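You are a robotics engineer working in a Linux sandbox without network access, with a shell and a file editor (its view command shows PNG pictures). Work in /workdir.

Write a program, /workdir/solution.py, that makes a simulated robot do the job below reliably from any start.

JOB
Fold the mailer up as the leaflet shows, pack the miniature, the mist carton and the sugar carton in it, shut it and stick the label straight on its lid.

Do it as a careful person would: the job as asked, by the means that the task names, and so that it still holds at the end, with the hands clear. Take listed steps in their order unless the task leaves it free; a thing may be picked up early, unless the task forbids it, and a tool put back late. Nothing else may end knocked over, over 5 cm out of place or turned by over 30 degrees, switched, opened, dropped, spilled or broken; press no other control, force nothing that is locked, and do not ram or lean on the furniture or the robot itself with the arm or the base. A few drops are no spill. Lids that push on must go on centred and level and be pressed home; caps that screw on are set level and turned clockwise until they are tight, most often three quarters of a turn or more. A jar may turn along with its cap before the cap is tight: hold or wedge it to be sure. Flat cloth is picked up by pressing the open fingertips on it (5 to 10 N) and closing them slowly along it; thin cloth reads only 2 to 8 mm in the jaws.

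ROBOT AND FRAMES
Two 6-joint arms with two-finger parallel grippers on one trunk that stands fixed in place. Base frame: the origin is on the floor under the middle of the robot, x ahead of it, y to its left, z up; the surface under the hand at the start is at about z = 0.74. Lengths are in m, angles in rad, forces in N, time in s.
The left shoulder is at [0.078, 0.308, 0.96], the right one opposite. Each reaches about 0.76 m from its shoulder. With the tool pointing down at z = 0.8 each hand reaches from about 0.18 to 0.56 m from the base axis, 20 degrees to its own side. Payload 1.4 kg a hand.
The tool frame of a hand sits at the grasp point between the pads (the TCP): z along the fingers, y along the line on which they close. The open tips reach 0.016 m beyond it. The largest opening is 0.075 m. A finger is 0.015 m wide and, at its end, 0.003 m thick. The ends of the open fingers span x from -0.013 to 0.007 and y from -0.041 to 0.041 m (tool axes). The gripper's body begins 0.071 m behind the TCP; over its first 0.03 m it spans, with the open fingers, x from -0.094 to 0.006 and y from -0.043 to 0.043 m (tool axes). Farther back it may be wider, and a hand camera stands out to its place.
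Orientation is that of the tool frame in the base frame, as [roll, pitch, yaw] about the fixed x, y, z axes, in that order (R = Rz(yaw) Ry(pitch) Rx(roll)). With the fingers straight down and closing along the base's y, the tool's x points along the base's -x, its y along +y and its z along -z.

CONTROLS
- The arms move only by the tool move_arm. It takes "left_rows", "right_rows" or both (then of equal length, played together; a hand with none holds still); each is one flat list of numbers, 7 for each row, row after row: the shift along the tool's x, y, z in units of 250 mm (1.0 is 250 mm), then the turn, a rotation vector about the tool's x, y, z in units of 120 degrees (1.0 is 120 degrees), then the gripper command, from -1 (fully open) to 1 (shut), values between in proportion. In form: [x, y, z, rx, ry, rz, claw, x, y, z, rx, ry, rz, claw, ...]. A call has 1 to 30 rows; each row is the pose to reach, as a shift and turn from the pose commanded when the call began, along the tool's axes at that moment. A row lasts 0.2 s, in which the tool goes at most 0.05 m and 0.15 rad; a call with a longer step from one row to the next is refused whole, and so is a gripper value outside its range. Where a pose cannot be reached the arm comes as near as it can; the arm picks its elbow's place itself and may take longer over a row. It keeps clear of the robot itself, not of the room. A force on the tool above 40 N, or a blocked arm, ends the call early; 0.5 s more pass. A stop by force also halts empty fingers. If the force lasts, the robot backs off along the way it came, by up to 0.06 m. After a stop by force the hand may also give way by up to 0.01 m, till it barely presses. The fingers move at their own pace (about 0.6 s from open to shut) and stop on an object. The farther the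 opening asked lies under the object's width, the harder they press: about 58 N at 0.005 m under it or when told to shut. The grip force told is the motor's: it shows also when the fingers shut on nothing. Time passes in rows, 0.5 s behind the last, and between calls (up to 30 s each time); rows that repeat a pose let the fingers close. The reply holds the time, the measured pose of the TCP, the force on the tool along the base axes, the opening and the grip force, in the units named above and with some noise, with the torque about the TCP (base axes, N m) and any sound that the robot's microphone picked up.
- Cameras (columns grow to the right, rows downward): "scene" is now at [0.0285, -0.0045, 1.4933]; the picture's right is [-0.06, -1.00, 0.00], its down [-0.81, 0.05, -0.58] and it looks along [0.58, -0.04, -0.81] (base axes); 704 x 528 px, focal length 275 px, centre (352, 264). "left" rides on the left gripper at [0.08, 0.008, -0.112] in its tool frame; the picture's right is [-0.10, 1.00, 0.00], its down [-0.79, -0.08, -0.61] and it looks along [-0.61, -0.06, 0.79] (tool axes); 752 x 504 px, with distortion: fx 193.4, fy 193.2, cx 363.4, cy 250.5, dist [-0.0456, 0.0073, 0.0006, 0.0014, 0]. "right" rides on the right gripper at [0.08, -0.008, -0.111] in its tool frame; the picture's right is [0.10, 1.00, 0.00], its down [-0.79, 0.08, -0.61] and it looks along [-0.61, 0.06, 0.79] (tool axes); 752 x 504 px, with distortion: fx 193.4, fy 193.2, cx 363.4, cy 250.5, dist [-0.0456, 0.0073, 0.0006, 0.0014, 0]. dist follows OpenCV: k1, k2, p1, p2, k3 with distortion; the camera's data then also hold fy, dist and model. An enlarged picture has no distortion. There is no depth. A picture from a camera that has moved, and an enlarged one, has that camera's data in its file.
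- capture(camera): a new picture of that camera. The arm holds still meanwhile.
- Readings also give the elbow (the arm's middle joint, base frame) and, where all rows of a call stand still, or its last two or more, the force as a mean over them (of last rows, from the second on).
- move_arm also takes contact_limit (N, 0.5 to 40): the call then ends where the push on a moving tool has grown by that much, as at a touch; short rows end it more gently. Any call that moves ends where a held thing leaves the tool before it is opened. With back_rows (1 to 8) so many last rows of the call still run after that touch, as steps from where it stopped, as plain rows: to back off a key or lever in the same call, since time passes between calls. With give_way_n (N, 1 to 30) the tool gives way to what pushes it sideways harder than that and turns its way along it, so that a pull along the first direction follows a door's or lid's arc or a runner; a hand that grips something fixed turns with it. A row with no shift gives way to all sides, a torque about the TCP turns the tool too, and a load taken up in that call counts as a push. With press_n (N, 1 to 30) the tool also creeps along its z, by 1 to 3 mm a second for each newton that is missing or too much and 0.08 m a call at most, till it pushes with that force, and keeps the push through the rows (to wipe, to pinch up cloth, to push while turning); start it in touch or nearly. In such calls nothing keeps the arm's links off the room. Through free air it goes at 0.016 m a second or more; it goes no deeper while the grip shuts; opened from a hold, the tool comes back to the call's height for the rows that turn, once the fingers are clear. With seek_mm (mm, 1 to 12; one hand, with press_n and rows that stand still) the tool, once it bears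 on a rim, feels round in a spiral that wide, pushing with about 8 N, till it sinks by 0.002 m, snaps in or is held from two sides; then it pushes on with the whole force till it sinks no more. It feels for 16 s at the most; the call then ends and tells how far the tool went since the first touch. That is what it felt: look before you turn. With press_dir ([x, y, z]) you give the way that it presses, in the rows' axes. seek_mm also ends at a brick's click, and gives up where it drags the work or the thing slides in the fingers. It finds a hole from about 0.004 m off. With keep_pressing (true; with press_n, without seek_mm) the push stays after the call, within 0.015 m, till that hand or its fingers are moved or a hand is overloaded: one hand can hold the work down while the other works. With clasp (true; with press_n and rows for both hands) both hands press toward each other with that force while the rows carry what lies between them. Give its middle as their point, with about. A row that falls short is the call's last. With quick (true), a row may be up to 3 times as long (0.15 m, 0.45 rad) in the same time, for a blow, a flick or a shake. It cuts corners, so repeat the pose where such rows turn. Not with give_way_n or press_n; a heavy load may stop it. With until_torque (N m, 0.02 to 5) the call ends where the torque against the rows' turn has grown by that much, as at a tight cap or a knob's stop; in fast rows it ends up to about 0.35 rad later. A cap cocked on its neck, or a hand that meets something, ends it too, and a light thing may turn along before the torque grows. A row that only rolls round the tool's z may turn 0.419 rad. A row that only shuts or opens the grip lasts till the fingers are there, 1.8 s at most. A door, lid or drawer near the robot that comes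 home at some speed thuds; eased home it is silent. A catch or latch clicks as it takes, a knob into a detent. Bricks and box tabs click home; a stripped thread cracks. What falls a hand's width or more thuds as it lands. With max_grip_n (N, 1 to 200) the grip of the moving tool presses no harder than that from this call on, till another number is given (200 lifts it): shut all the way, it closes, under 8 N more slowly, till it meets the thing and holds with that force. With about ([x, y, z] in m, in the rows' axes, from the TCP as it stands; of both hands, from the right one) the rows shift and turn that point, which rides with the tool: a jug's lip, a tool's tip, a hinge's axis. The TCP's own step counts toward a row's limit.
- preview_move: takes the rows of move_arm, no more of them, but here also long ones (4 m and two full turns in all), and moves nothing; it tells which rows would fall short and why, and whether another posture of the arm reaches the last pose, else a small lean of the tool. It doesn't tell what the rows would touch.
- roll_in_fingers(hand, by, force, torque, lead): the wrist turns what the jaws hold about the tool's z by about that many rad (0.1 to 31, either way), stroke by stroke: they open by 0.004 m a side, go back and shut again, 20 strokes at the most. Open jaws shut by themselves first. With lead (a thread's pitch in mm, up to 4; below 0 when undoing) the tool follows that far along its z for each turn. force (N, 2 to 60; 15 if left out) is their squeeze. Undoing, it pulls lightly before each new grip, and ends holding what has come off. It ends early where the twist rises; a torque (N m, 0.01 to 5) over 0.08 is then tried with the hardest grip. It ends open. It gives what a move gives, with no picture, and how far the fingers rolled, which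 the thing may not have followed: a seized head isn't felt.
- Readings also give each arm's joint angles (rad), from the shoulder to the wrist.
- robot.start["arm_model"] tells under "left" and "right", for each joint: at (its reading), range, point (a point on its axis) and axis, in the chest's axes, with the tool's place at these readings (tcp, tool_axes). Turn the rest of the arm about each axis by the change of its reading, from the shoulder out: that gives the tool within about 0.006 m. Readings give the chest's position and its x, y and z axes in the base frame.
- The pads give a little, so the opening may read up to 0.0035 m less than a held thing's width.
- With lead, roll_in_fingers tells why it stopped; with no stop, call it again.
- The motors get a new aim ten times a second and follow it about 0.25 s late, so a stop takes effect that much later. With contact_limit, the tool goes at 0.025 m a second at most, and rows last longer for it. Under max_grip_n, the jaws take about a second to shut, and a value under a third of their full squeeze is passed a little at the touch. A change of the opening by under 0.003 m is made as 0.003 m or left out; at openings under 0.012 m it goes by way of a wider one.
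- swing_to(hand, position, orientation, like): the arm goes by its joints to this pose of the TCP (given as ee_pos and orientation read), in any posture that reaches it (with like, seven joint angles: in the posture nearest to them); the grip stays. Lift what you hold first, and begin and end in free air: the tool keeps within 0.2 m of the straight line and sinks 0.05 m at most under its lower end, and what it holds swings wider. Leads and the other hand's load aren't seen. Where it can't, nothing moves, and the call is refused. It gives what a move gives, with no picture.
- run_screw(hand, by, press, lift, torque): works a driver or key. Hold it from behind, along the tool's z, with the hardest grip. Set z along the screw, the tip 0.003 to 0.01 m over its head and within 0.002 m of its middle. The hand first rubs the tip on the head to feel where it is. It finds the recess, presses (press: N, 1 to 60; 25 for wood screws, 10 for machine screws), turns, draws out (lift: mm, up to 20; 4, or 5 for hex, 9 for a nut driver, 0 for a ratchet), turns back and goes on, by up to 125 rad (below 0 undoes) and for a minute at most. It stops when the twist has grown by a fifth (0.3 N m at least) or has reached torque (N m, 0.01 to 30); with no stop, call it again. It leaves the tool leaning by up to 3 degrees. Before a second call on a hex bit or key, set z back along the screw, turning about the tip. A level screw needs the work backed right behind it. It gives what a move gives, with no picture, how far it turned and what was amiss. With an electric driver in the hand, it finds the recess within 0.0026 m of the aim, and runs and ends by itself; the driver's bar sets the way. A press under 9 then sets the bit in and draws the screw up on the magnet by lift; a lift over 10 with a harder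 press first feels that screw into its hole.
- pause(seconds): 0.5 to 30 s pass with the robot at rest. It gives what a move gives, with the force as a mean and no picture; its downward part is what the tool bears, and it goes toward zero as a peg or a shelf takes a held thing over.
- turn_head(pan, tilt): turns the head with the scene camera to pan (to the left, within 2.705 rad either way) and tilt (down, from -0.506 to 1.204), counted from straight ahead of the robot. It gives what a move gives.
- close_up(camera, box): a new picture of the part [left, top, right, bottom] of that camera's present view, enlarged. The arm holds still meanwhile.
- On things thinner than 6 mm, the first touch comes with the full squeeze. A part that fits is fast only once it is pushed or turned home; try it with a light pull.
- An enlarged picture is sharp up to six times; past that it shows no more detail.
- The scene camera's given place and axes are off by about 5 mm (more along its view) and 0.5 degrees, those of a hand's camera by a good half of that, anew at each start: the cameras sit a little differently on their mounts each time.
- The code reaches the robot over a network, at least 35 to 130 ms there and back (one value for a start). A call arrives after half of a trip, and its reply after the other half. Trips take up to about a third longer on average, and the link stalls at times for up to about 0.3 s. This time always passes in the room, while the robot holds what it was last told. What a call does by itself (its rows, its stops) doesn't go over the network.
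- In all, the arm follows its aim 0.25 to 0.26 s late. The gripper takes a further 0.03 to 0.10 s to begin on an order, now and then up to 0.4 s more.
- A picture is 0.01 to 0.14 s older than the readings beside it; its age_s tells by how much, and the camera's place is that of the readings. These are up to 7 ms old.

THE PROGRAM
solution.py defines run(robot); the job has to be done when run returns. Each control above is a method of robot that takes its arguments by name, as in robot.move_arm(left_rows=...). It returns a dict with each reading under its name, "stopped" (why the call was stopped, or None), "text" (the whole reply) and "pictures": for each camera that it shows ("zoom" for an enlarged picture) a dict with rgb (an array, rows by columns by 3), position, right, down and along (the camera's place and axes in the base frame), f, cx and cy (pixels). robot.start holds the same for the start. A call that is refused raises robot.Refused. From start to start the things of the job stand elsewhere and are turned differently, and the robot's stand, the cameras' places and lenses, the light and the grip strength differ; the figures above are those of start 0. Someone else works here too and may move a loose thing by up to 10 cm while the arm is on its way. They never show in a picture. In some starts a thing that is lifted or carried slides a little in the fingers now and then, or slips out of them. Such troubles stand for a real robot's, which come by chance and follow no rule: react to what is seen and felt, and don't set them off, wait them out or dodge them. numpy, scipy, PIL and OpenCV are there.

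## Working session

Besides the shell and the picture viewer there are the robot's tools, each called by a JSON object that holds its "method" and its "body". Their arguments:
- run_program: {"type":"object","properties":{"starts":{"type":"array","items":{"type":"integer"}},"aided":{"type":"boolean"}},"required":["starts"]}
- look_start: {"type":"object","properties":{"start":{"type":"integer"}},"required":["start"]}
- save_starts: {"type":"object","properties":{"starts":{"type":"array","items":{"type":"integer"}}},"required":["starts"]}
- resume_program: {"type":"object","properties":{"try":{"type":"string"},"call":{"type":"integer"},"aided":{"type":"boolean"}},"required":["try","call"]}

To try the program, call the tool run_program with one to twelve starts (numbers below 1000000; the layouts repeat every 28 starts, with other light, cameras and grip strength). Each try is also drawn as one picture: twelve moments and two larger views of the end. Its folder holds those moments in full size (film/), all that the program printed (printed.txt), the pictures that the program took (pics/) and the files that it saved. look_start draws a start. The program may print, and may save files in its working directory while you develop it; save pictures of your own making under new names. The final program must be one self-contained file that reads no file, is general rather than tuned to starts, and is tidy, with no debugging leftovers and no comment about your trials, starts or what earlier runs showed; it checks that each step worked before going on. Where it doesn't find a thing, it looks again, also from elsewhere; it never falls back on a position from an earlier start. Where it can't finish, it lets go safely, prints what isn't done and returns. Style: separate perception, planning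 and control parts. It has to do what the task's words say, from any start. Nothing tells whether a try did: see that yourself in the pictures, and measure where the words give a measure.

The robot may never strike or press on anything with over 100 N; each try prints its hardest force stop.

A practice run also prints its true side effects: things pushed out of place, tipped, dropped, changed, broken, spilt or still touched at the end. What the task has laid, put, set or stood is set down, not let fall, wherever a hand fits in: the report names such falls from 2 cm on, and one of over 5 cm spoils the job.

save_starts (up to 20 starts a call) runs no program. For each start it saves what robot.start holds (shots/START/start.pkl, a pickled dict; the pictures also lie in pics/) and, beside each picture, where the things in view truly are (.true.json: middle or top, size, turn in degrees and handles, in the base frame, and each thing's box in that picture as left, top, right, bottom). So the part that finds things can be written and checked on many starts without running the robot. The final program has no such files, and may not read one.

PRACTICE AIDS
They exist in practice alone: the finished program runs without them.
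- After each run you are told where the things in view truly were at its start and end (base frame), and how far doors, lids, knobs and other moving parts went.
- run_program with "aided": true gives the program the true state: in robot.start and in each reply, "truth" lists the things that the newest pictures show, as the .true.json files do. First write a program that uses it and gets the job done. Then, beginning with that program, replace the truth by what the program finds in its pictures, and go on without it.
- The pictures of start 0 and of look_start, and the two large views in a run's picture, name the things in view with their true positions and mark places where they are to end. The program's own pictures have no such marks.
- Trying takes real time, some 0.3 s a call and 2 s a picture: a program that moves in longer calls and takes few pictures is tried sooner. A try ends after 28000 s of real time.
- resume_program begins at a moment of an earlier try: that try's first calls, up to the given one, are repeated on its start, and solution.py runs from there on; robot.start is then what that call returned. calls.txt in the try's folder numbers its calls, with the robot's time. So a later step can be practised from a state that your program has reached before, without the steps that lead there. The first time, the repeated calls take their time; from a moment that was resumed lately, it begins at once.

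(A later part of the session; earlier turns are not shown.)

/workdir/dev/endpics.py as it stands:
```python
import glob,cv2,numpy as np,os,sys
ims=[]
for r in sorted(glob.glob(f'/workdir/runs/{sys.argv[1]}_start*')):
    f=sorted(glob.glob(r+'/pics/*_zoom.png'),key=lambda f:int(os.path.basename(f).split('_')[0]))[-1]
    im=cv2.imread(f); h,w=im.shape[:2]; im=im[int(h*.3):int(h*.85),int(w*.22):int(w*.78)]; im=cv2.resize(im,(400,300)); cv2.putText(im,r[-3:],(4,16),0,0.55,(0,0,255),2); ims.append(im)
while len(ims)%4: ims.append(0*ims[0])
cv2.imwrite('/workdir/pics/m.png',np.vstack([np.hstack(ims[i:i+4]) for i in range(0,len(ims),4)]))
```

```bash
cd /workdir; python3 dev/endpics.py 123; ls dev/src* -d; ls src 2>/dev/null; grep -n -E "^class |^def |^    def " solution.py | sed -n '150,330p' | tr '\n' ';' | sed 's/    def //g' | cut -c1-7000
```

```text
dev/src_096
dev/src_098
dev/src_102
dev/src_104
dev/src_105
dev/src_109
dev/src_111
dev/src_112
dev/src_122
00_head.py
05_model.py
10_see.py
12_things.py
14_mailer.py
20_poses.py
22_plan.py
30_rig.py
32_hand.py
40_fold.py
42_cartons.py
60_job.py
1004:def fingertip(place, lean=(0, 0), camera=90):;1009:def round_carton(size, lean, width, up=0.):;1014:def at_label(y, z, tilt, width, skew):;1019:def on_shut_lid(x, y, up=0., down=0.):;1023:def touches(box, stretched):;1049:def parked(model):;1054:def body_room(model, tool, width):;1063:def ease(model, aim, frames, table):;1065:off_body(told, margin=0.):;1086:def thinned(aims):;1096:class Demands:;1099:__init__(self, aims, shape, fetches, models, table):;1109:cost(self, frames):;1121:def way_between(one, other):;1126:def plan_places(here, demands, reluctance):;1139:def slide_path(box, target, table):;1159:def sure_part(box, path, table):;1166:def stroke_length(model, aim, path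, table):;1175:def slide_grip(obstacles, touches, path):;1184:merit(pair):;1188:body(hand, aim):;1201:class Obstacles:;1204:__init__(self, model, table, points, other_arm, cargo=np.zeros((0, 3))):;1208:clearance(self, aim):;1215:headroom(self, aim):;1221:raised(self, aim, way, height):;1230:swing(self, first, last):;1236:route(self, start, target):;1263:def jaw_room(size):;1267:def choose_grasp(obstacles, carton, leans=(0, 10, 20, 30, 38)):;1280:def helpful_shifts(obstacles, carton):;1297:def choose_drag(obstacles, carton):;1299:room(hand, touch, shift):;1319:def within_reach(obstacles, carton):;1323:def place_apart(demands, carton):;1330:def free_spot(obstacles, carton, lean, busy, upright):;1356:class Arm:;1359:__init__(self, hand, reply):;1365:read(self, reply):;1372:restart(self, command):;1377:true_q(self):;1381:tool(self):;1385:lag(self):;1390:lacking(self):;1396:parts(self):;1399:refit(self, sights):;1403:shift(self, height):;1407:advance(self, aim):;1424:rows(self, commands):;1433:def cut(here, plans, shift, turn, jaw):;1451:class Rig:;1454:__init__(self, robot):;1462:take(self, reply):;1468:move(self, speed=0.12, options=None, **plans):;1490:play(self, paths, options):;1511:rows(self, batch):;1514:approved(self, batch):;1536:settle(self, *hands, tolerance=0.0012, tries=2):;1549:turn_head(self, pan, tilt):;1553:look(self, point=None, size=None):;1567:hand_view(self, hand):;1576:class Hand:;1579:__init__(self, job, name, frame=None):;1582:within(self, frame):;1585:placed(self, aim):;1589:side(self):;1594:aim(self):;1600:clicks(self):;1604:lag(self):;1608:empty(self):;1612:holds(self, width):;1616:go(self, *aims, speed=0.12, **options):;1619:reach(self, aim):;1623:follow(self, aims, most, speed=0.05):;1634:feel(self, touch):;1641:settle(self):;1644:wait(self, seconds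):;1647:park(self):;1652:hover(self, aim):;1661:press(self, touch, force):;1667:lift_off(self):;1671:withdraw(self):;1680:class StandIn(Hand):;1683:__init__(self, job, name):;1687:aim(self):;1691:clicks(self):;1694:holds(self, width):;1697:go(self, *aims, **options):;1700:follow(self, aims, most, speed=None):;1703:idle(self, *arguments):;1711:class Rehearsal:;1714:__init__(self, job, step, box):;1721:observe(self, **expected):;1724:back_angle(self):;1727:lies_flat(self, panel):;1730:label_offset(self, expected):;1742:def lift_edge(hand, panel, ear):;1761:def swing_over(hand, panel, first, last, most):;1776:def fold_back_ear(hand, holder):;1783:def tilt_front_wall(hand):;1799:def fold_front_wall(hand, holder):;1809:def fold_front_ear(hand, holder):;1821:def hold_front_wall(hand):;1827:def raise_back_wall(hand, angle):;1846:def release_ear(hand):;1852:def bend_lid_back(hand):;1859:def stand_side_up(hand, holder, lift):;1878:def roll_side(hand, holder, slant):;1899:def leave_side(hand):;1905:def seat_side(hand):;1911:def fold_first_side(hand, holder):;1937:def fold_second_side(hand, holder):;1956:def grip_box(hand):;1965:def release_box(hand):;1970:def fold_wing(hand, holder):;1985:def fold_flap(hand, holder):;1999:def hold_by_side(hand):;2017:def shut_lid(hand, holder):;2042:def press_lid(hand):;2048:def move_by_wall(job, target):;2050:reaches():;2064:def slide(job, target):;2099:class Cargo(Block):;2102:__init__(self, name, source, lean):;2107:def drag_carton(job, name):;2130:def take_carton(job, name):;2164:def set_down(hand, size, lean, base, room):;2176:def put_down(job, frame):;2185:def put_aside(job, name, zones, open_mailer):;2198:def lay_in(hand, size, lean, base):;2216:def label_stroke(tilt, skew):;2223:def take_label(job):;2240:def lay_label(hand, helper):;2242:laying(angle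, width=0., back=0.):;2265:def press_label(hand, holder):;2279:class Step:;2282:__init__(self, name, motions, folds, locks=()):;2286:do(self, job):;2290:done(self, job):;2298:class Packing(Step):;2299:__init__(self, carton):;2303:do(self, job):;2308:done(self, job):;2318:class Shutting(Step):;2319:done(self, job):;2335:class Labelling(Step):;2336:do(self, job):;2344:done(self, job):;2349:def by_right(motions):;2379:class Job:;2382:__init__(self, robot):;2392:models(self):;2395:obstacles(self, hand, without=None, carrying=True, mailer=None):;2401:look(self, point, size):;2406:evidence(self, size):;2410:observe(self, doubts=(), **expected):;2425:back_angle(self):;2433:lies_flat(self, panel):;2438:label_offset(self, expected):;2446:overlook(self, pan, tilt):;2465:survey(self):;2479:calibrate(self, hand):;2497:look_from(self, hand):;2502:search(self, spots, hand):;2512:seek(self, name):;2525:locate(self, name):;2532:seek_label(self):;2541:locate_from_hand(self, name, hand):;2544:stand_back(self):;2551:let_go(self, doubts=()):;2566:clear_cartons(self, places, demands):;2582:make_room(self, demands, reluctance):;2603:work(self):;2626:def run(robot):;
```

View /workdir/pics/m.png

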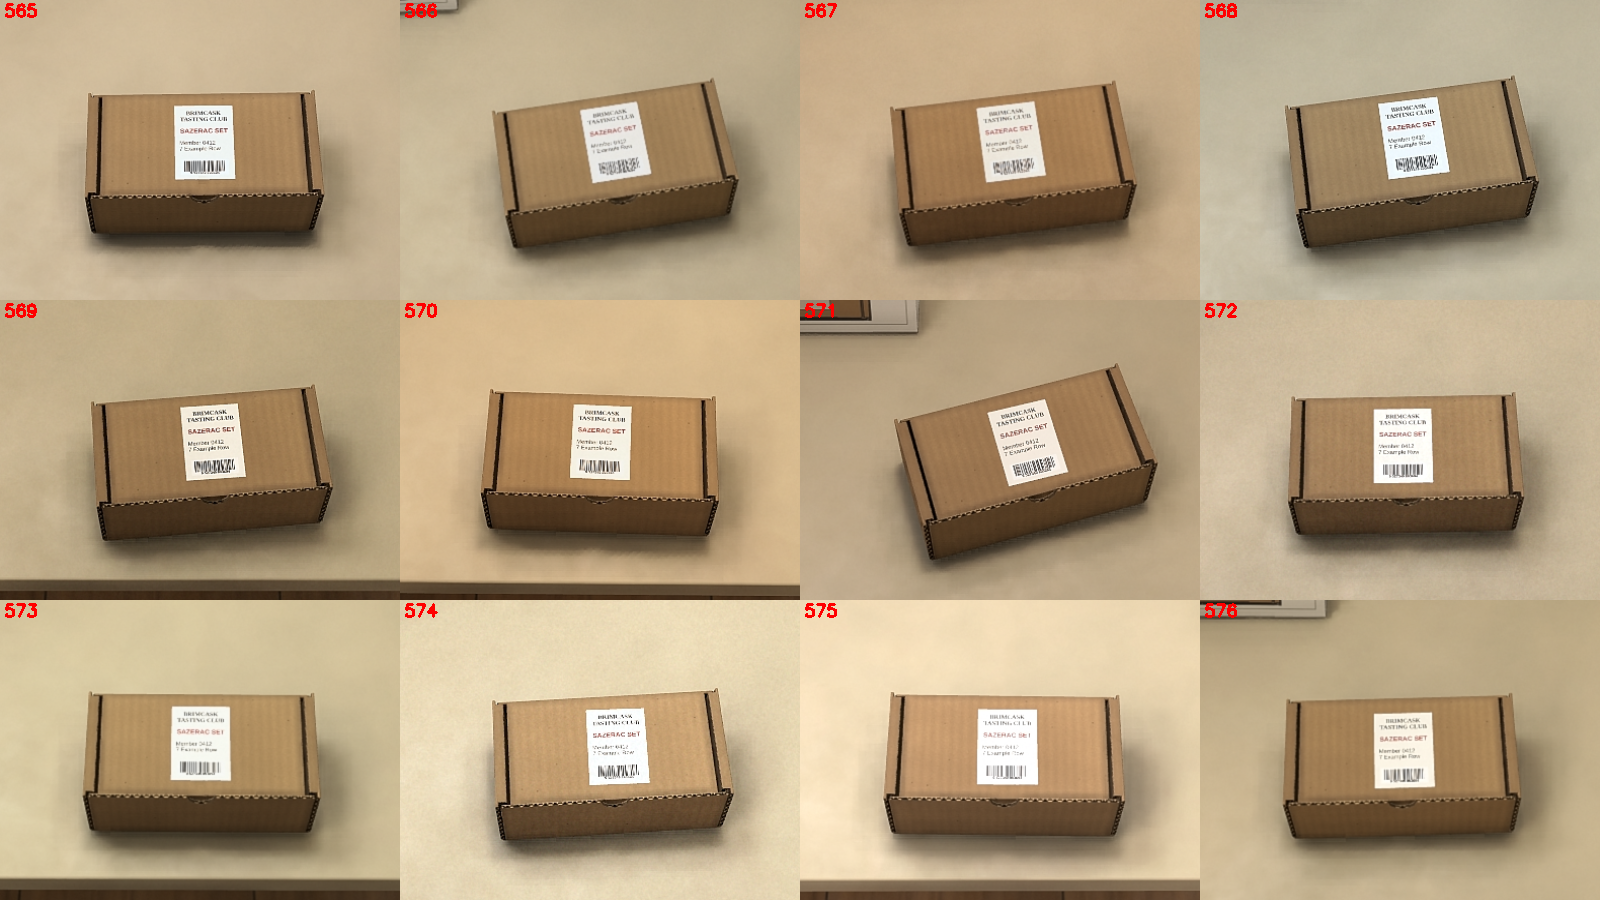

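```bash
cd /workdir && sed -n '1956,2047p;2279,2378p' solution.py
```

```text
def grip_box(hand):
    hand.hover(on_box_front(30, 45))
    hand.go(on_box_front(30))
    hand.go(on_box_front(10), on_box_front(), on_box_front(), on_box_front(down=10), speed=0.06, max_grip_n=200)
    if hand.empty:
        raise Trouble('the jaws have missed the front wall')
    hand.job.observe()


def release_box(hand):
    hand.go(on_box_front(), on_box_front(24), speed=0.06)
    hand.go(on_box_front(24, 45))


def fold_wing(hand, holder):
    grip_box(holder)
    lid = hand.job.box.angles['lid']
    start = behind_wing(0, lid, 12, 0)
    hand.reach(start.shifted(mm(45, 0, 20)))
    hand.go(start)
    hand.go(*(behind_wing(a, np.interp(a, (0, 45, 140), (lid, lid + 15, -8))) for a in steps(0, 172, 10)), speed=0.07)
    hand.wait(4)
    hand.go(*(behind_wing(a, -12, 4, 0) for a in steps(172, 80, 15)), speed=0.08)
    hand.go(hand.aim.shifted(mm(50, 0, 20)))
    hand.job.box = hand.job.box.folded(**{'wing' + hand.side: 100})
    hand.park()
    release_box(holder)


def fold_flap(hand, holder):
    grip_box(holder)
    lid = hand.job.box.angles['lid']
    hand.reach(on_flap(0, lid, 60, 60, -lid))
    hand.go(on_flap(0, lid, 60, 0, -lid))
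    hand.go(on_flap(10, -10, 30), on_flap(10, -10), on_flap(10, -10), speed=0.06)
    hand.go(*(on_flap(a, np.interp(a, (10, 100), (-10, -28))) for a in steps(10, 100, 8)), speed=0.08)
    hand.wait(4)
    hand.go(*(on_flap(a, -22) for a in steps(100, 58, 10)), on_flap(58, -22, 40), on_flap(58, -22, 40, 60))
    hand.job.box = hand.job.box.folded(flap=55)
    hand.park()
    release_box(holder)


def hold_by_side(hand):
    """Hold the box down by the top of its side wall, out of the way of the lid's wing."""
    for x in (86.5, 83.5, 80.5):
        hand.hover(on_side_top(x, 30))
        hand.go(on_side_top(x, 6), speed=0.06)
        hand.settle()
        hand.go(on_side_top(x, 0, 3), speed=0.04)
        for force in (7, 13, 20):
            hand.go(on_side_top(x, 0, force), speed=0.04)
            if hand.lag[2] > 0.014:
                break
        else:
            hand.rig.brace = hand.name
            return
        hand.go(on_side_top(x + 30, 0, force), on_side_top(x + 30), on_side_top(x + 30, 30), speed=0.06)
    raise Trouble('the fingers slip off the side wall')


def shut_lid(hand, holder):
    """Fold the flap in, bring it down behind the front wall with the jaws astride it and the lid, and press the lid home."""
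    hold_by_side(holder)
    hand.job.observe()
    lid, flap = hand.job.box.angles['lid'], max(hand.job.box.angles['flap'], 45)
    start = over_flap(lid, flap, 12)
    hand.reach(start.shifted(mm(30, 0, 40)))
    hand.go(start)
    way = [over_flap(max(lid, a), b) for a, b in ((lid, flap), (0, 68), (15, 80), (25, 95), (28, 106)) if b >= flap]
    way += [over_flap(a, 115, width=52) for a in np.linspace(np.clip(lid, 30, 40), 62, 5)]
    hand.follow(way, 4)
    if np.linalg.norm(hand.lag) > 0.018:
        raise Trouble('the flap does not go in')
    for force in (6, 9, 12):
        hand.go(on_lid(65, 16, 50, force, 4.5), speed=0.04)
        if hand.lag[2] > -0.003:
            break
    else:
        raise Trouble('the lid does not go down')
    hand.go(on_lid(69, 3, 50, 6, 1), on_lid(70, 3, 72, 6), speed=0.04)
    holder.lift_off()
    holder.go(on_side_top(120, 30), speed=0.06)
    press_lid(hand)


def press_lid(hand):
    hand.follow([on_lid(lid, 3, 72, 7) for lid in (76, 83, 90)], 5)
    hand.go(on_lid(90, 3, 72, 12), on_lid(90, 3, 72, 18), speed=0.04)
    hand.lift_off()


class Step:
    """A part of the job: its motions, the crease angles (least, usual, most) that it has to leave, and the creases it locks square."""

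    def __init__(self, name, motions, folds, locks=()):
        self.name, self.motions, self.folds, self.locks = name, motions, folds, dict.fromkeys(locks, 90)
        self.usual = {**self.locks, **{panel: usual for panel, (_, usual, _) in folds.items()}}

    def do(self, job):
        self.motions(*job.hands)
        job.box = job.box.folded(**self.usual)

    def done(self, job):
        job.observe(self.folds)
        done = job.recognised and all(least <= job.box.angles[panel] <= most for panel, (least, _, most) in self.folds.items())
        if done:
            job.box = job.box.folded(**self.locks)
        return done


class Packing(Step):
    def __init__(self, carton):
        super().__init__('packing the ' + carton, lambda left, right: [lay_in(left, CARTONS[carton], lean, 3) for lean in (0, 38)], {})
        self.carton = carton

    def do(self, job):
        cargo = take_carton(job, self.carton)
        lay_in(job.hands[0], cargo.size, cargo.lean, 3 + sum(1000 * CARTONS[other][2] for other in job.packed))
        job.laid = self.carton

    def done(self, job):
        """Glare can hide a carton's colour, so one that was laid in also counts if it is nowhere on the table."""
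        if lies_in(job.observe(), job.box, self.carton) or (job.laid == self.carton and not job.seek(self.carton)):
            job.packed.append(self.carton)
            job.cartons.pop(self.carton, None)
        job.laid = None
        job.stand_back()
        return self.carton in job.packed


class Shutting(Step):
    def done(self, job):
        """A lid that has been tucked in but stands ajar is pressed again."""
        expected, hand = job.box, job.hands[1]
        view = job.observe(**self.usual)
        if expected.shut and front_shows(view, job.box) and not lid_is_down(view, job.box):
            hand.reach(on_lid(40, 3, 72, 0))
            press_lid(hand)
            hand.park()
            view = job.observe()
        if lid_is_down(view, job.box):
            return True
        job.box = expected
        job.observe(['lid'], lid=15, flap=65, wingL=100, wingR=100)
        return False


class Labelling(Step):
    def do(self, job):
        """A label that was laid but is not on the lid has stuck to a finger, and is laid again."""
        if not job.held and job.laid != 'label':
            take_label(job)
        job.held['right'] = Block(Frame(vec(0, 0, TIP)), mm(66, 4, LABEL_OUT))
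        self.motions(*job.hands)
        job.laid = 'label'

    def done(self, job):
        offset = label_offset(job.observe(), job.box.frame @ Frame(mm(0, 0, 69)))
        return offset is not None and abs(offset.yaw) < 10


def by_right(motions):
    return lambda left, right: motions(right, left)


EAR, SQUARE = (72, 92, 112), (75, 90, 105)
STEPS = [
    Step('the left back ear', fold_back_ear, {'back earL': EAR}),
    Step('the front wall', fold_front_wall, {'front': (70, 86, 105), 'front earL': (-30, 18, 140)}),
    Step('the left front ear', fold_front_ear, {'front earL': EAR}),
    Step('the right back ear', by_right(fold_back_ear), {'back earR': EAR}),
    Step('the right front ear', by_right(fold_front_ear), {'front earR': EAR}),
    Step('the back and left walls', fold_first_side, {'outerL': SQUARE, 'lid': (-60, -25, 20)},
         ['front', 'back', 'front earL', 'back earL', 'topL', 'innerL']),
    Step('the right wall', by_right(fold_second_side), {'outerR': SQUARE}, ['front earR', 'back earR', 'topR', 'innerR']),
    *map(Packing, CARTONS),
    Step('the left wing', fold_wing, {'wingL': (85, 100, 125)}),
    Step('the right wing', by_right(fold_wing), {'wingR': (85, 100, 125)}),
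    Step('the tuck flap', by_right(fold_flap), {'flap': (38, 55, 110)}),
    Shutting('shutting the lid', by_right(shut_lid), {}, ['lid', 'flap', 'wingL', 'wingR']),
    Labelling('the label', by_right(lay_label), {})]

HEAD_POSES = [(0., 1.1), (-0.25, 1.05), (0.2, 0.95)]   # pan and tilt
# From where a hand's camera looks at the blank: place (ahead, outward, up), lean to the side, lean ahead, roll.
STATIONS = [((0, 80, 160), 0, 0, 0), ((30, 60, 130), 10, 0, -70), ((40, 130, 120), 40, 10, -20), ((-40, 140, 110), 45, 30, 50),
            ((-40, 30, 130), 5, 30, 0), ((-20, -20, 130), 20, 10, 70), ((20, -30, 130), 0, 5, 100), ((-20, 110, 120), -15, -10, 40),
            ((-50, 90, 110), 0, 0, -80)]
# From where it searches the table: ahead, outward (m), lean ahead.
LOOKOUTS = [(0.33, 0.4, 10), (0.42, 0.25, 25), (0.32, 0.17, 0), (0.42, 0.05, 25)]
```

```bash
cd /workdir && sed -n '1356,1680p' solution.py
```

```text
class Arm:
    """One arm's state: what it was told, and what that takes to overcome friction."""

    def __init__(self, hand, reply):
        self.hand, self.model = hand, ArmModel(hand)
        self.read(reply)
        self.lash = np.zeros(6)
        self.restart(Aim(self.reading, self.width))

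    def read(self, reply):
        angles = reply[self.hand + '_orientation']
        self.reading = Frame(reply[self.hand + '_ee_pos'], Rotation.from_euler('xyz', angles).as_matrix())
        self.q = inverse(self.hand, self.reading)[0]
        self.width = reply[self.hand + '_gripper_width']
        self.force = vec(*reply[self.hand + '_contact_force'])

    def restart(self, command):
        self.command, self.goal, self.lead = command, self.q, np.zeros(6)
        self.aim = Aim(self.tool, command.width)

    @property
    def true_q(self):
        return self.q - self.lash

    @property
    def tool(self):
        return self.model.tool(self.true_q)

    @property
    def lag(self):
        """How far the fingertips are from their aim."""
        return self.aim.tips - self.tool(vec(0, 0, TIP))

    @property
    def lacking(self):
        """The further push that would bring the fingertips to their aim."""
        arms = levers(self.hand, self.q)
        return np.linalg.solve(arms.T @ (arms / STIFFNESS[:, None]), self.lag)

    @property
    def parts(self):
        return self.model.parts(self.true_q, self.width)

    def refit(self, sights):
        fit_arm(self.model, sights)
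        self.aim = Aim(self.model.tool(self.goal), self.aim.width)

    def shift(self, height):
        self.model.x = self.model.x + height * np.eye(len(self.model.x))[2]
        self.aim = self.aim.shifted(height * UP)

    def advance(self, aim):
        """Carry the plan on to an aim; gives what the motors have to be told for it."""
        goal, _ = self.model.solve(aim.frame)
        joints = chain(self.hand, goal)[1]
        friction = FRICTION + vec(0, 0.019, 0, 0, 0, 0) * (np.linalg.norm(joints[4] - joints[0]) - 0.35)
        limit = np.maximum(friction, np.abs(self.lead) - np.abs(goal - self.goal))
        self.lead = np.clip(self.lead + 3 * (goal - self.goal), -limit, limit)
        self.lash = np.clip(self.lash + (goal - self.goal), -BACKLASH, BACKLASH)
        self.goal, self.aim = goal, aim
        give = levers(self.hand, goal) @ aim.push / STIFFNESS
        for share in np.linspace(1, 0, 21):
            told = forward(self.hand, np.clip(goal + self.lead + self.lash + share * give, Q_LO + 0.01, Q_HI - 0.01))
            room = body_room(self.model, told, aim.width) - 0.003
            if room > 0:
                break
        return Aim(told, aim.width).shifted(vec(max(-room, 0), 0, 0))

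    def rows(self, commands):
        """move_arm's rows for these commands."""
        rows, origin = [], self.command.frame.inverse()
        for command in commands:
            step = origin @ command.frame
            rows += [*(step.p / 0.25), *(logv(step.R) / np.radians(120)), np.clip(1 - 2 * command.width / OPEN, -1, 1)]
        return [float(v) for v in rows]


def cut(here, plans, shift, turn, jaw):
    """Cut the hands' lists of aims into steps of limited size; the k-th aims of both are reached together."""
    paths = {hand: [] for hand in plans}
    for k in range(max(map(len, plans.values()))):
        there = {hand: plan[k] if k < len(plan) and plan[k] else here[hand] for hand, plan in plans.items()}
        count = 1
        for hand in plans:
            step = here[hand].frame.inverse() @ there[hand].frame
            count = max(count, np.linalg.norm(step.p) / shift, np.linalg.norm(logv(step.R)) / turn,
                        abs(there[hand].width - here[hand].width) / jaw,
                        np.linalg.norm(there[hand].push - here[hand].push) / 2.5)
        count = int(np.ceil(count - 1e-6))
        for hand in plans:
            paths[hand] += [here[hand].toward(there[hand], (i + 1) / count) for i in range(count)]
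        here = there
    return paths


class Rig:
    """The robot, moved and read in the table's frame."""

    def __init__(self, robot):
        self.robot, self.reply = robot, robot.start
        self.arms = {hand: Arm(hand, robot.start) for hand in HANDS}
        self.eye_error = Frame()
        self.overview = None
        self.brace = None   # the hand that holds the mailer down and pushes against the other
        self.clicks = 0

    def take(self, reply):
        self.reply = reply
        self.clicks += 'click' in reply['text'].partition('heard')[2]
        for arm in self.arms.values():
            arm.read(reply)

    def move(self, speed=0.12, options=None, **plans):
        """Take the hands through their lists of aims. A stop drops both hands' pushes, which are taken up again."""
        for hand, other in zip(HANDS, HANDS[::-1]):
            held = self.arms[hand].aim
            if hand == self.brace and hand not in plans:
                plans[hand] = [held.pushing(held.push * UP - aim.push * (0.5, 0.5, 0)) for aim in plans[other]]
        for _ in range(8):
            paths = cut({hand: self.arms[hand].aim for hand in plans}, plans, 0.2 * speed, min(0.12, 0.04 + 0.6 * speed), 0.026)
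            for hand, path in paths.items():
                rooms = [self.arms[hand].model.solve(aim.frame)[1] for aim in path]
                if min(rooms) < 0:
                    raise Trouble(f'the {hand} hand cannot reach {np.round(path[np.argmin(rooms)].frame.p, 3)}')
            pressing = {hand: [arm.aim] for hand, arm in self.arms.items() if hand not in plans and arm.aim.push.any()}
            plans, hitch = self.play(paths, options or {})
            if not plans:
                return
            if hitch != TOO_CLOSE and 'left the tool' not in hitch:
                break
            if pressing:
                self.move(0.06, **pressing)
        raise Trouble(f'a move was stopped ({hitch})')

    def play(self, paths, options):
        """Send the rows for these paths; gives what a stop has left of them, and its reason."""
        commands = {hand: [self.arms[hand].advance(aim) for aim in path] for hand, path in paths.items()}
        commands = cut({hand: self.arms[hand].command for hand in paths}, commands, 0.049, 0.148, OPEN)
        first, count = 0, len(next(iter(commands.values())))
        while first < count:
            batch = self.approved({hand: part[first:first + 30] for hand, part in commands.items()})
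            if batch is None:
                return {hand: path[first * len(path) // count:] for hand, path in paths.items()}, TOO_CLOSE
            self.take(self.robot.move_arm(**self.rows(batch), **options))
            if self.reply['stopped']:
                row = re.search(r'row (\d+)', self.reply['stopped'])
                done = min(first + (int(row[1]) - 1 if row else 0), count - 1)
                for hand, arm in self.arms.items():
                    arm.restart(Aim(arm.reading, (commands[hand][done] if hand in paths else arm.command).width))
                return {hand: path[done * len(path) // count:] for hand, path in paths.items()}, self.reply['stopped']
            for hand, part in batch.items():
                self.arms[hand].command = part[-1]
            first += len(part)
        return None, None

    def rows(self, batch):
        return {hand + '_rows': self.arms[hand].rows(part) for hand, part in batch.items()}

    def approved(self, batch):
        """As many of these commands as the robot can follow; it judges by the jaws' present opening, so the rest may do later.

        None where a hand comes too close to the robot's body; that hand keeps farther off from then on."""
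        while True:
            verdict = self.robot.preview_move(**self.rows(batch))['text']
            if 'fall short' not in verdict:
                return batch
            row = int(re.search(r'row (\d+)', verdict)[1])
            if row <= 2:
                break
            batch = {hand: part[:row - 2] for hand, part in batch.items()}
        for hand in batch:
            self.arms[hand].restart(self.arms[hand].command)
        for hand, part in batch.items():
            model = self.arms[hand].model
            room = body_room(model, part[row - 1].frame, self.arms[hand].width)
            if f'{hand} hand would' in verdict and 'body' in verdict and room + model.shyness < 0.018:
                model.shyness += max(room, 0) + 0.002
                return None
        raise Trouble(verdict)

    def settle(self, *hands, tolerance=0.0012, tries=2):
        """Take out what friction has left between a free hand and its aim."""
        for _ in range(tries):
            off = [h for h in hands if np.linalg.norm(self.arms[h].tool.p - self.arms[h].aim.frame.p) > tolerance]
            if not off:
                return
            for hand in off:
                arm = self.arms[hand]
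                error = arm.goal - arm.true_q
                reverse = (error * arm.lead < 0) & (np.abs(error) > 0.002)
                arm.lead = np.where(reverse, np.sign(error) * 0.85 * FRICTION, arm.lead + error)
            self.play({hand: [self.arms[hand].aim] for hand in off}, {})

    def turn_head(self, pan, tilt):
        self.take(self.robot.turn_head(pan=pan, tilt=tilt))
        self.eye_error = Frame()

    def look(self, point=None, size=None):
        """A picture from the head camera: all of it, or enlarged to show size (m, top to bottom) round a point."""
        if point is None:
            view = self.overview = View(self.robot.capture(camera='scene')['pictures']['scene'])
        else:
            whole = self.overview
            radius = max(size / 2 * whole.f[0] / ((point - whole.frame.p) @ whole.frame.R[:, 2]), 30) * vec(4 / 3, 1)
            radius = np.minimum(radius, whole.size / 2)
            middle = np.clip(whole.project(point), radius, whole.size - radius)
            box = [int(round(v)) for v in (*(middle - radius), *(middle + radius))]
            view = View(self.robot.close_up(camera='scene', box=box)['pictures']['zoom'])
        view.frame = self.eye_error @ view.frame
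        return view

    def hand_view(self, hand):
        """A picture from a hand's camera, and that camera's mount on the tool."""
        arm = self.arms[hand]
        view = View(self.robot.capture(camera=hand)['pictures'][hand])
        mount = arm.reading.inverse() @ view.frame
        view.frame = arm.model.camera(arm.true_q, mount)
        return view, mount


class Hand:
    """One hand at work. It takes the right hand's poses in the mailer's frame, or its own in a given frame."""

    def __init__(self, job, name, frame=None):
        self.job, self.name, self.frame, self.rig, self.arm = job, name, frame, job.rig, job.rig.arms[name]

    def within(self, frame):
        return Hand(self.job, self.name, frame)

    def placed(self, aim):
        return aim.carried(self.frame) if self.frame else aim.of(self.name).carried(self.job.box.frame)

    @property
    def side(self):
        """The letter that ends the names of the panels on its side."""
        return self.name[0].upper()

    @property
    def aim(self):
        if self.frame:
            return self.arm.aim.carried(self.frame.inverse())
        return self.arm.aim.carried(self.job.box.frame.inverse()).of(self.name)

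    @property
    def clicks(self):
        return self.rig.clicks

    @property
    def lag(self):
        return self.arm.lag

    @property
    def empty(self):
        """Whether the jaws have shut on nothing."""
        return self.arm.width < CARD / 4

    def holds(self, width):
        """Whether the jaws have stopped on a thing of that width (mm)."""
        return abs(1000 * self.arm.width - width + 1) < 5

    def go(self, *aims, speed=0.12, **options):
        self.rig.move(speed, options, **{self.name: [self.placed(aim) for aim in aims]})

    def reach(self, aim):
        """Go to an aim in free air by a way that touches nothing."""
        self.rig.move(0.2, **{self.name: self.job.obstacles(self.name).route(self.arm.aim.eased, self.placed(aim))})

    def follow(self, aims, most, speed=0.05):
        """Go from aim to aim against what resists, pushing along the way by up to most (N) harder than planned."""
        extra, last = 0., self.arm.aim
        for aim in map(self.placed, aims):
            way, last = unit(aim.tips - last.tips), aim
            for _ in range(3):
                self.rig.move(speed, **{self.name: [aim.pushing(aim.push + extra * way)]})
                extra = np.clip(extra + 0.8 * self.arm.lacking @ way, -1., most)
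                if self.arm.lag @ way < 0.005 or extra == most:
                    break

    def feel(self, touch):
        """Touch the table, and correct the arm's model for the height that the fingertip finds."""
        self.go(touch.shifted(0.005 * UP))
        self.go(touch.pushing(-4 * UP), speed=0.03)
        self.arm.shift(np.clip(self.arm.lag[2], -0.004, 0.004))
        self.go(touch.shifted(0.003 * UP), speed=0.04)

    def settle(self):
        self.rig.settle(self.name)

    def wait(self, seconds):
        self.rig.take(self.rig.robot.pause(seconds=seconds))

    def park(self):
        rest = parked(self.arm.model)
        if np.linalg.norm(self.arm.aim.tips - rest.tips) > 0.02:
            self.within(Frame()).reach(rest.opened(0) if self.name in self.job.held else rest)

    def hover(self, aim):
        """Reach an aim just short of the mailer, and make sure that it is still there."""
        for _ in range(3):
            self.reach(aim)
            self.job.observe()
            if np.linalg.norm(self.aim.tips - aim.tips) < 0.008:
                return
        raise Trouble('the mailer does not stay in its place')

    def press(self, touch, force):
        """Hold the mailer down."""
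        self.hover(touch.shifted(0.02 * UP))
        self.go(touch.shifted(0.008 * UP), touch, touch.pushing(-force * UP), speed=0.04)
        self.rig.brace = self.name

    def lift_off(self):
        self.rig.brace = None
        self.go(self.aim.eased, self.aim.eased.shifted(0.02 * UP), speed=0.06)

    def withdraw(self):
        """Loosen the jaws and draw them up and back, if they are near a thing."""
        obstacles = self.job.obstacles(self.name)
        loose = self.aim.eased.opened(1000 * min(OPEN, max(self.aim.width, self.arm.width + 0.014)))
        if obstacles.clearance(loose) < 0.015 or obstacles.things.query(loose.tips)[0] < 0.08:
            self.go(loose, speed=0.06, max_grip_n=200)
            self.go(*obstacles.raised(loose, unit(UP - loose.frame.R[:, 2]), max(loose.tips[2] - TABLE + 0.05, 0.1)), speed=0.06)


class StandIn(Hand):
```

```bash
cd /workdir && grep -v preview runs/123_start574/calls.txt | awk '{printf "%s:%s:%s ", $1,$2,substr($4,1,2)} NF>4{print; }' | tail -c 4200; echo; ls runs/123_start574/film; ls runs/123_start574/pics | grep png | tail -n 40 | tr '\n' ' '; cat dev/mk.sh
```

```text
7.0:mo 540:650.0:mo 542:651.0:mo 544:653.0:mo 546:656.1:mo 547:656.1:cl 548:656.5:cl 550:659.7:mo 551:659.7:cl 553:664.4:mo 555:666.4:mo 557:667.8:mo 559:669.8:mo 561:671.9:mo 563:673.8:mo 565:676.0:mo 567:678.3:mo 569:679.3:mo 570:679.3:cl 572:682.1:mo 574:683.6:mo 576:688.0:mo 578:689.0:mo 580:690.2:mo 582:694.9:mo 583:694.9:cl 585:701.2:mo 586:701.3:cl 588:702.4:mo 590:704.7:mo 591:704.7:cl 593:707.7:mo 595:708.9:mo 597:709.9:mo 599:713.8:mo 600:713.8:cl 602:718.4:mo 603:718.4:cl 605:719.8:mo 607:721.8:mo 609:724.6:mo 611:726.8:mo 613:727.8:mo 615:729.9:mo 617:731.9:mo 618:731.9:cl 620:734.9:mo 621:735.0:cl 623:739.6:mo 625:741.0:mo 627:742.5:mo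 629:744.5:mo 631:746.5:mo 633:748.3:mo 635:750.6:mo 637:752.9:mo 639:753.9:mo 640:754.0:cl 642:755.2:mo 644:756.4:mo 646:760.2:mo 648:761.6:mo 650:763.0:mo 652:764.2:mo 654:768.4:mo 655:768.5:cl 656:769.3:cl 658:772.0:mo 659:772.1:ca 661:773.3:mo 663:774.1:mo 665:774.9:mo 667:775.9:mo 669:778.9:mo 671:780.1:mo 673:786.5:mo 675:788.9:mo 677:789.7:mo 679:791.9:mo 681:793.0:mo 683:793.8:mo 685:795.5:mo 687:797.5:mo 689:801.7:mo 690:801.7:cl 691:802.1:cl 693:808.3:mo 694:808.4:ca 696:809.4:mo 698:810.3:mo 700:811.2:mo 702:812.3:mo 704:815.3:mo 706:816.5:mo 708:821.3:mo 710:823.7:mo 712:824.5:mo 714:825.4:mo 716:827.2:mo 718:828.5:mo 720:829.3:mo 722:830.7:mo 724:832.7:mo 726:836.8:mo 727:836.8:cl 728:837.2:cl 730:841.9:mo 731:841.9:ca 733:843.0:mo 735:843.9:mo 737:844.7:mo 739:845.8:mo 741:849.1:mo 743:850.3:mo 745:853.2:mo 747:855.6:mo 749:856.5:mo 751:857.3:mo 753:858.7:mo 755:859.7:mo 757:860.5:mo 759:861.7:mo 761:863.8:mo 763:867.8:mo 764:867.9:cl 766:872.0:mo 767:872.0:cl 769:873.1:mo 771:875.4:mo 772:875.4:cl 774:881.0:mo 776:882.2:mo 778:887.2:mo 779:891.7:pa 781:893.8:mo 783:895.0:mo 785:900.4:mo 787:902.3:mo 789:903.3:mo 791:906.9:mo 792:907.0:cl 794:913.3:mo 795:913.4:cl 797:914.5:mo 799:916.8:mo 800:916.8:cl 802:922.5:mo 804:923.8:mo 806:928.2:mo 807:932.8:pa 809:934.8:mo 811:936.0:mo 813:941.5:mo 815:943.3:mo 817:944.3:mo 819:949.6:mo 820:949.6:cl 822:955.2:mo 823:955.2:cl 825:956.4:mo 827:958.8:mo 828:958.9:cl 830:964.5:mo 832:965.7:mo 834:967.9:mo 836:973.3:mo 837:977.9:pa 839:981.7:mo 841:988.4:mo 843:989.4:mo 845:991.2:mo 847:992.2:mo 849:996.9:mo 850:997.0:cl 852:1002.5:mo 853:1002.6:cl 855:1003.8:mo 857:1006.0:mo 858:1006.0:cl 860:1008.7:mo 862:1009.9:mo 864:1011.0:mo 866:1015.5:mo 867:1015.5:cl 869:1021.2:mo 870:1021.2:cl 872:1022.6:mo 874:1023.4:mo 876:1024.2:mo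 878:1025.3:mo 880:1026.4:mo 882:1027.6:mo 884:1028.8:mo 885:1028.8:cl 887:1034.1:mo 889:1035.3:mo 891:1036.4:mo 893:1038.0:mo 895:1039.6:mo 897:1040.8:mo 899:1041.8:mo 901:1042.8:mo 903:1043.9:mo 905:1044.9:mo 907:1045.7:mo 909:1046.7:mo 911:1047.8:mo 913:1048.6:mo 915:1050.3:mo 917:1052.8:mo 919:1054.8:mo 921:1055.6:mo 923:1056.4:mo 925:1059.6:mo 927:1061.0:mo 929:1063.0:mo 930:1063.0:cl 931:1063.4:cl 932:1064.2:cl 933:1064.6:cl 934:1065.4:cl 936:1069.1:mo 938:1076.1:mo 940:1077.1:mo 941:1077.2:cl 942:1077.4:cl 944:1083.7:mo 945:1083.7:cl 947:1085.2:mo 949:1086.0:mo 951:1087.0:mo 953:1088.0:mo 955:1089.0:mo 957:1090.3:mo 959:1091.5:mo 960:1091.5:cl 962:1096.0:mo 964:1097.2:mo 966:1098.3:mo 968:1099.1:mo 970:1099.9:mo 972:1100.9:mo 974:1101.7:mo 976:1103.0:mo 978:1103.9:mo 980:1104.7:mo 982:1105.5:mo 984:1106.3:mo 986:1107.1:mo 988:1108.0:mo 990:1108.8:mo 992:1109.6:mo 994:1110.5:mo 996:1111.3:mo 998:1112.1:mo 1000:1112.9:mo 1002:1113.8:mo 1004:1114.6:mo 1006:1117.0:mo 1008:1118.0:mo 1010:1120.0:mo 1012:1121.1:mo 1014:1123.1:mo 1015:1123.2:cl 1017:1127.9:mo 1019:1132.8:mo 1020:1132.8:cl 1021:1133.0:cl 1022:1133.2:cl 1024:1136.9:mo 1026:1138.3:mo 1028:1139.2:mo 1030:1140.0:mo 1032:1141.7:mo 1034:1142.8:mo 1036:1144.0:mo 1038:1147.0:mo 1040:1152.6:mo 1041:1152.6:cl 1042:1152.8:cl 1044:1153.9:mo 1046:1154.7:mo 1048:1155.5:mo 1050:1157.5:mo 1052:1161.8:mo 1054:1163.0:mo 1056:1164.5:mo 1058:1166.3:mo 1060:1167.7:mo 1062:1174.4:mo 1064:1175.2:mo 1066:1181.1:mo 1067:1181.1:cl 1069:1183.3:mo 1071:1184.9:mo 1073:1191.9:mo 1075:1198.5:mo 1077:1205.1:mo 1079:1212.0:mo 1081:1218.6:mo 1083:1225.2:mo 1085:1231.9:mo 1087:1238.5:mo 1089:1243.0:mo 1091:1244.2:mo 1093:1246.0:mo 1095:1251.3:mo 1097:1257.4:mo 1098:1257.5:cl 
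00_0s.png
01_42s.png
02_77s.png
03_139s.png
04_205s.png
05_289s.png
06_448s.png
07_618s.png
08_808s.png
09_950s.png
10_1111s.png
11_1257s.png
628_zoom.png 631_zoom.png 636_zoom.png 645_zoom.png 648_zoom.png 664_zoom.png 667_zoom.png 686_zoom.png 702_zoom.png 703_zoom.png 706_left.png 737_zoom.png 738_zoom.png 742_left.png 775_zoom.png 776_zoom.png 779_left.png 813_zoom.png 816_zoom.png 821_zoom.png 842_zoom.png 845_zoom.png 850_zoom.png 871_zoom.png 874_zoom.png 879_zoom.png 901_zoom.png 905_zoom.png 910_zoom.png 919_zoom.png 922_zoom.png 937_zoom.png 983_zoom.png 984_zoom.png 985_zoom.png 986_zoom.png 987_zoom.png 994_zoom.png 995_zoom.png 998_zoom.png #!/bin/bash
# usage: mk.sh main.py [state.pkl ...]
cd /workdir; cat src/*.py dev/dbg.py $1 > solution.py; shift
if [ -n "$1" ]; then python3 -c "
import sys
print('\nSTATES =', repr([open(f,'rb').read() for f in sys.argv[1:]]))" "$@" >> solution.py; fi
python3 -m py_compile solution.py
```

```bash
cd /workdir && ls runs/123_start574/pics | grep png | sort -n | tail -n 26 | tr '\n' ' '; python3 - <<'E'
import cv2,numpy as np,glob,os
d='runs/123_start574/pics/'
fs=sorted(glob.glob(d+'*_zoom.png'),key=lambda f:int(os.path.basename(f).split('_')[0]))
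fs=[f for f in fs if int(os.path.basename(f).split('_')[0])>=901]
sel=[f for f in fs if int(os.path.basename(f).split('_')[0]) not in (905,984,985,986,995)][:12]
ims=[]
for f in sel:
    im=cv2.resize(cv2.imread(f),(480,360)); cv2.putText(im,os.path.basename(f),(4,16),0,0.55,(0,0,255),2); ims.append(im)
while len(ims)%4: ims.append(0*ims[0])
cv2.imwrite('pics/m.png',np.vstack([np.hstack(ims[i:i+4]) for i in range(0,len(ims),4)]))
E
```

```text
871_zoom.png 874_zoom.png 879_zoom.png 901_zoom.png 905_zoom.png 910_zoom.png 919_zoom.png 922_zoom.png 937_zoom.png 983_zoom.png 984_zoom.png 985_zoom.png 986_zoom.png 987_zoom.png 994_zoom.png 995_zoom.png 998_zoom.png 1013_zoom.png 1069_zoom.png 1074_zoom.png 1075_zoom.png 1076_zoom.png 1095_zoom.png 1096_zoom.png 1122_zoom.png 1154_zoom.png 
```

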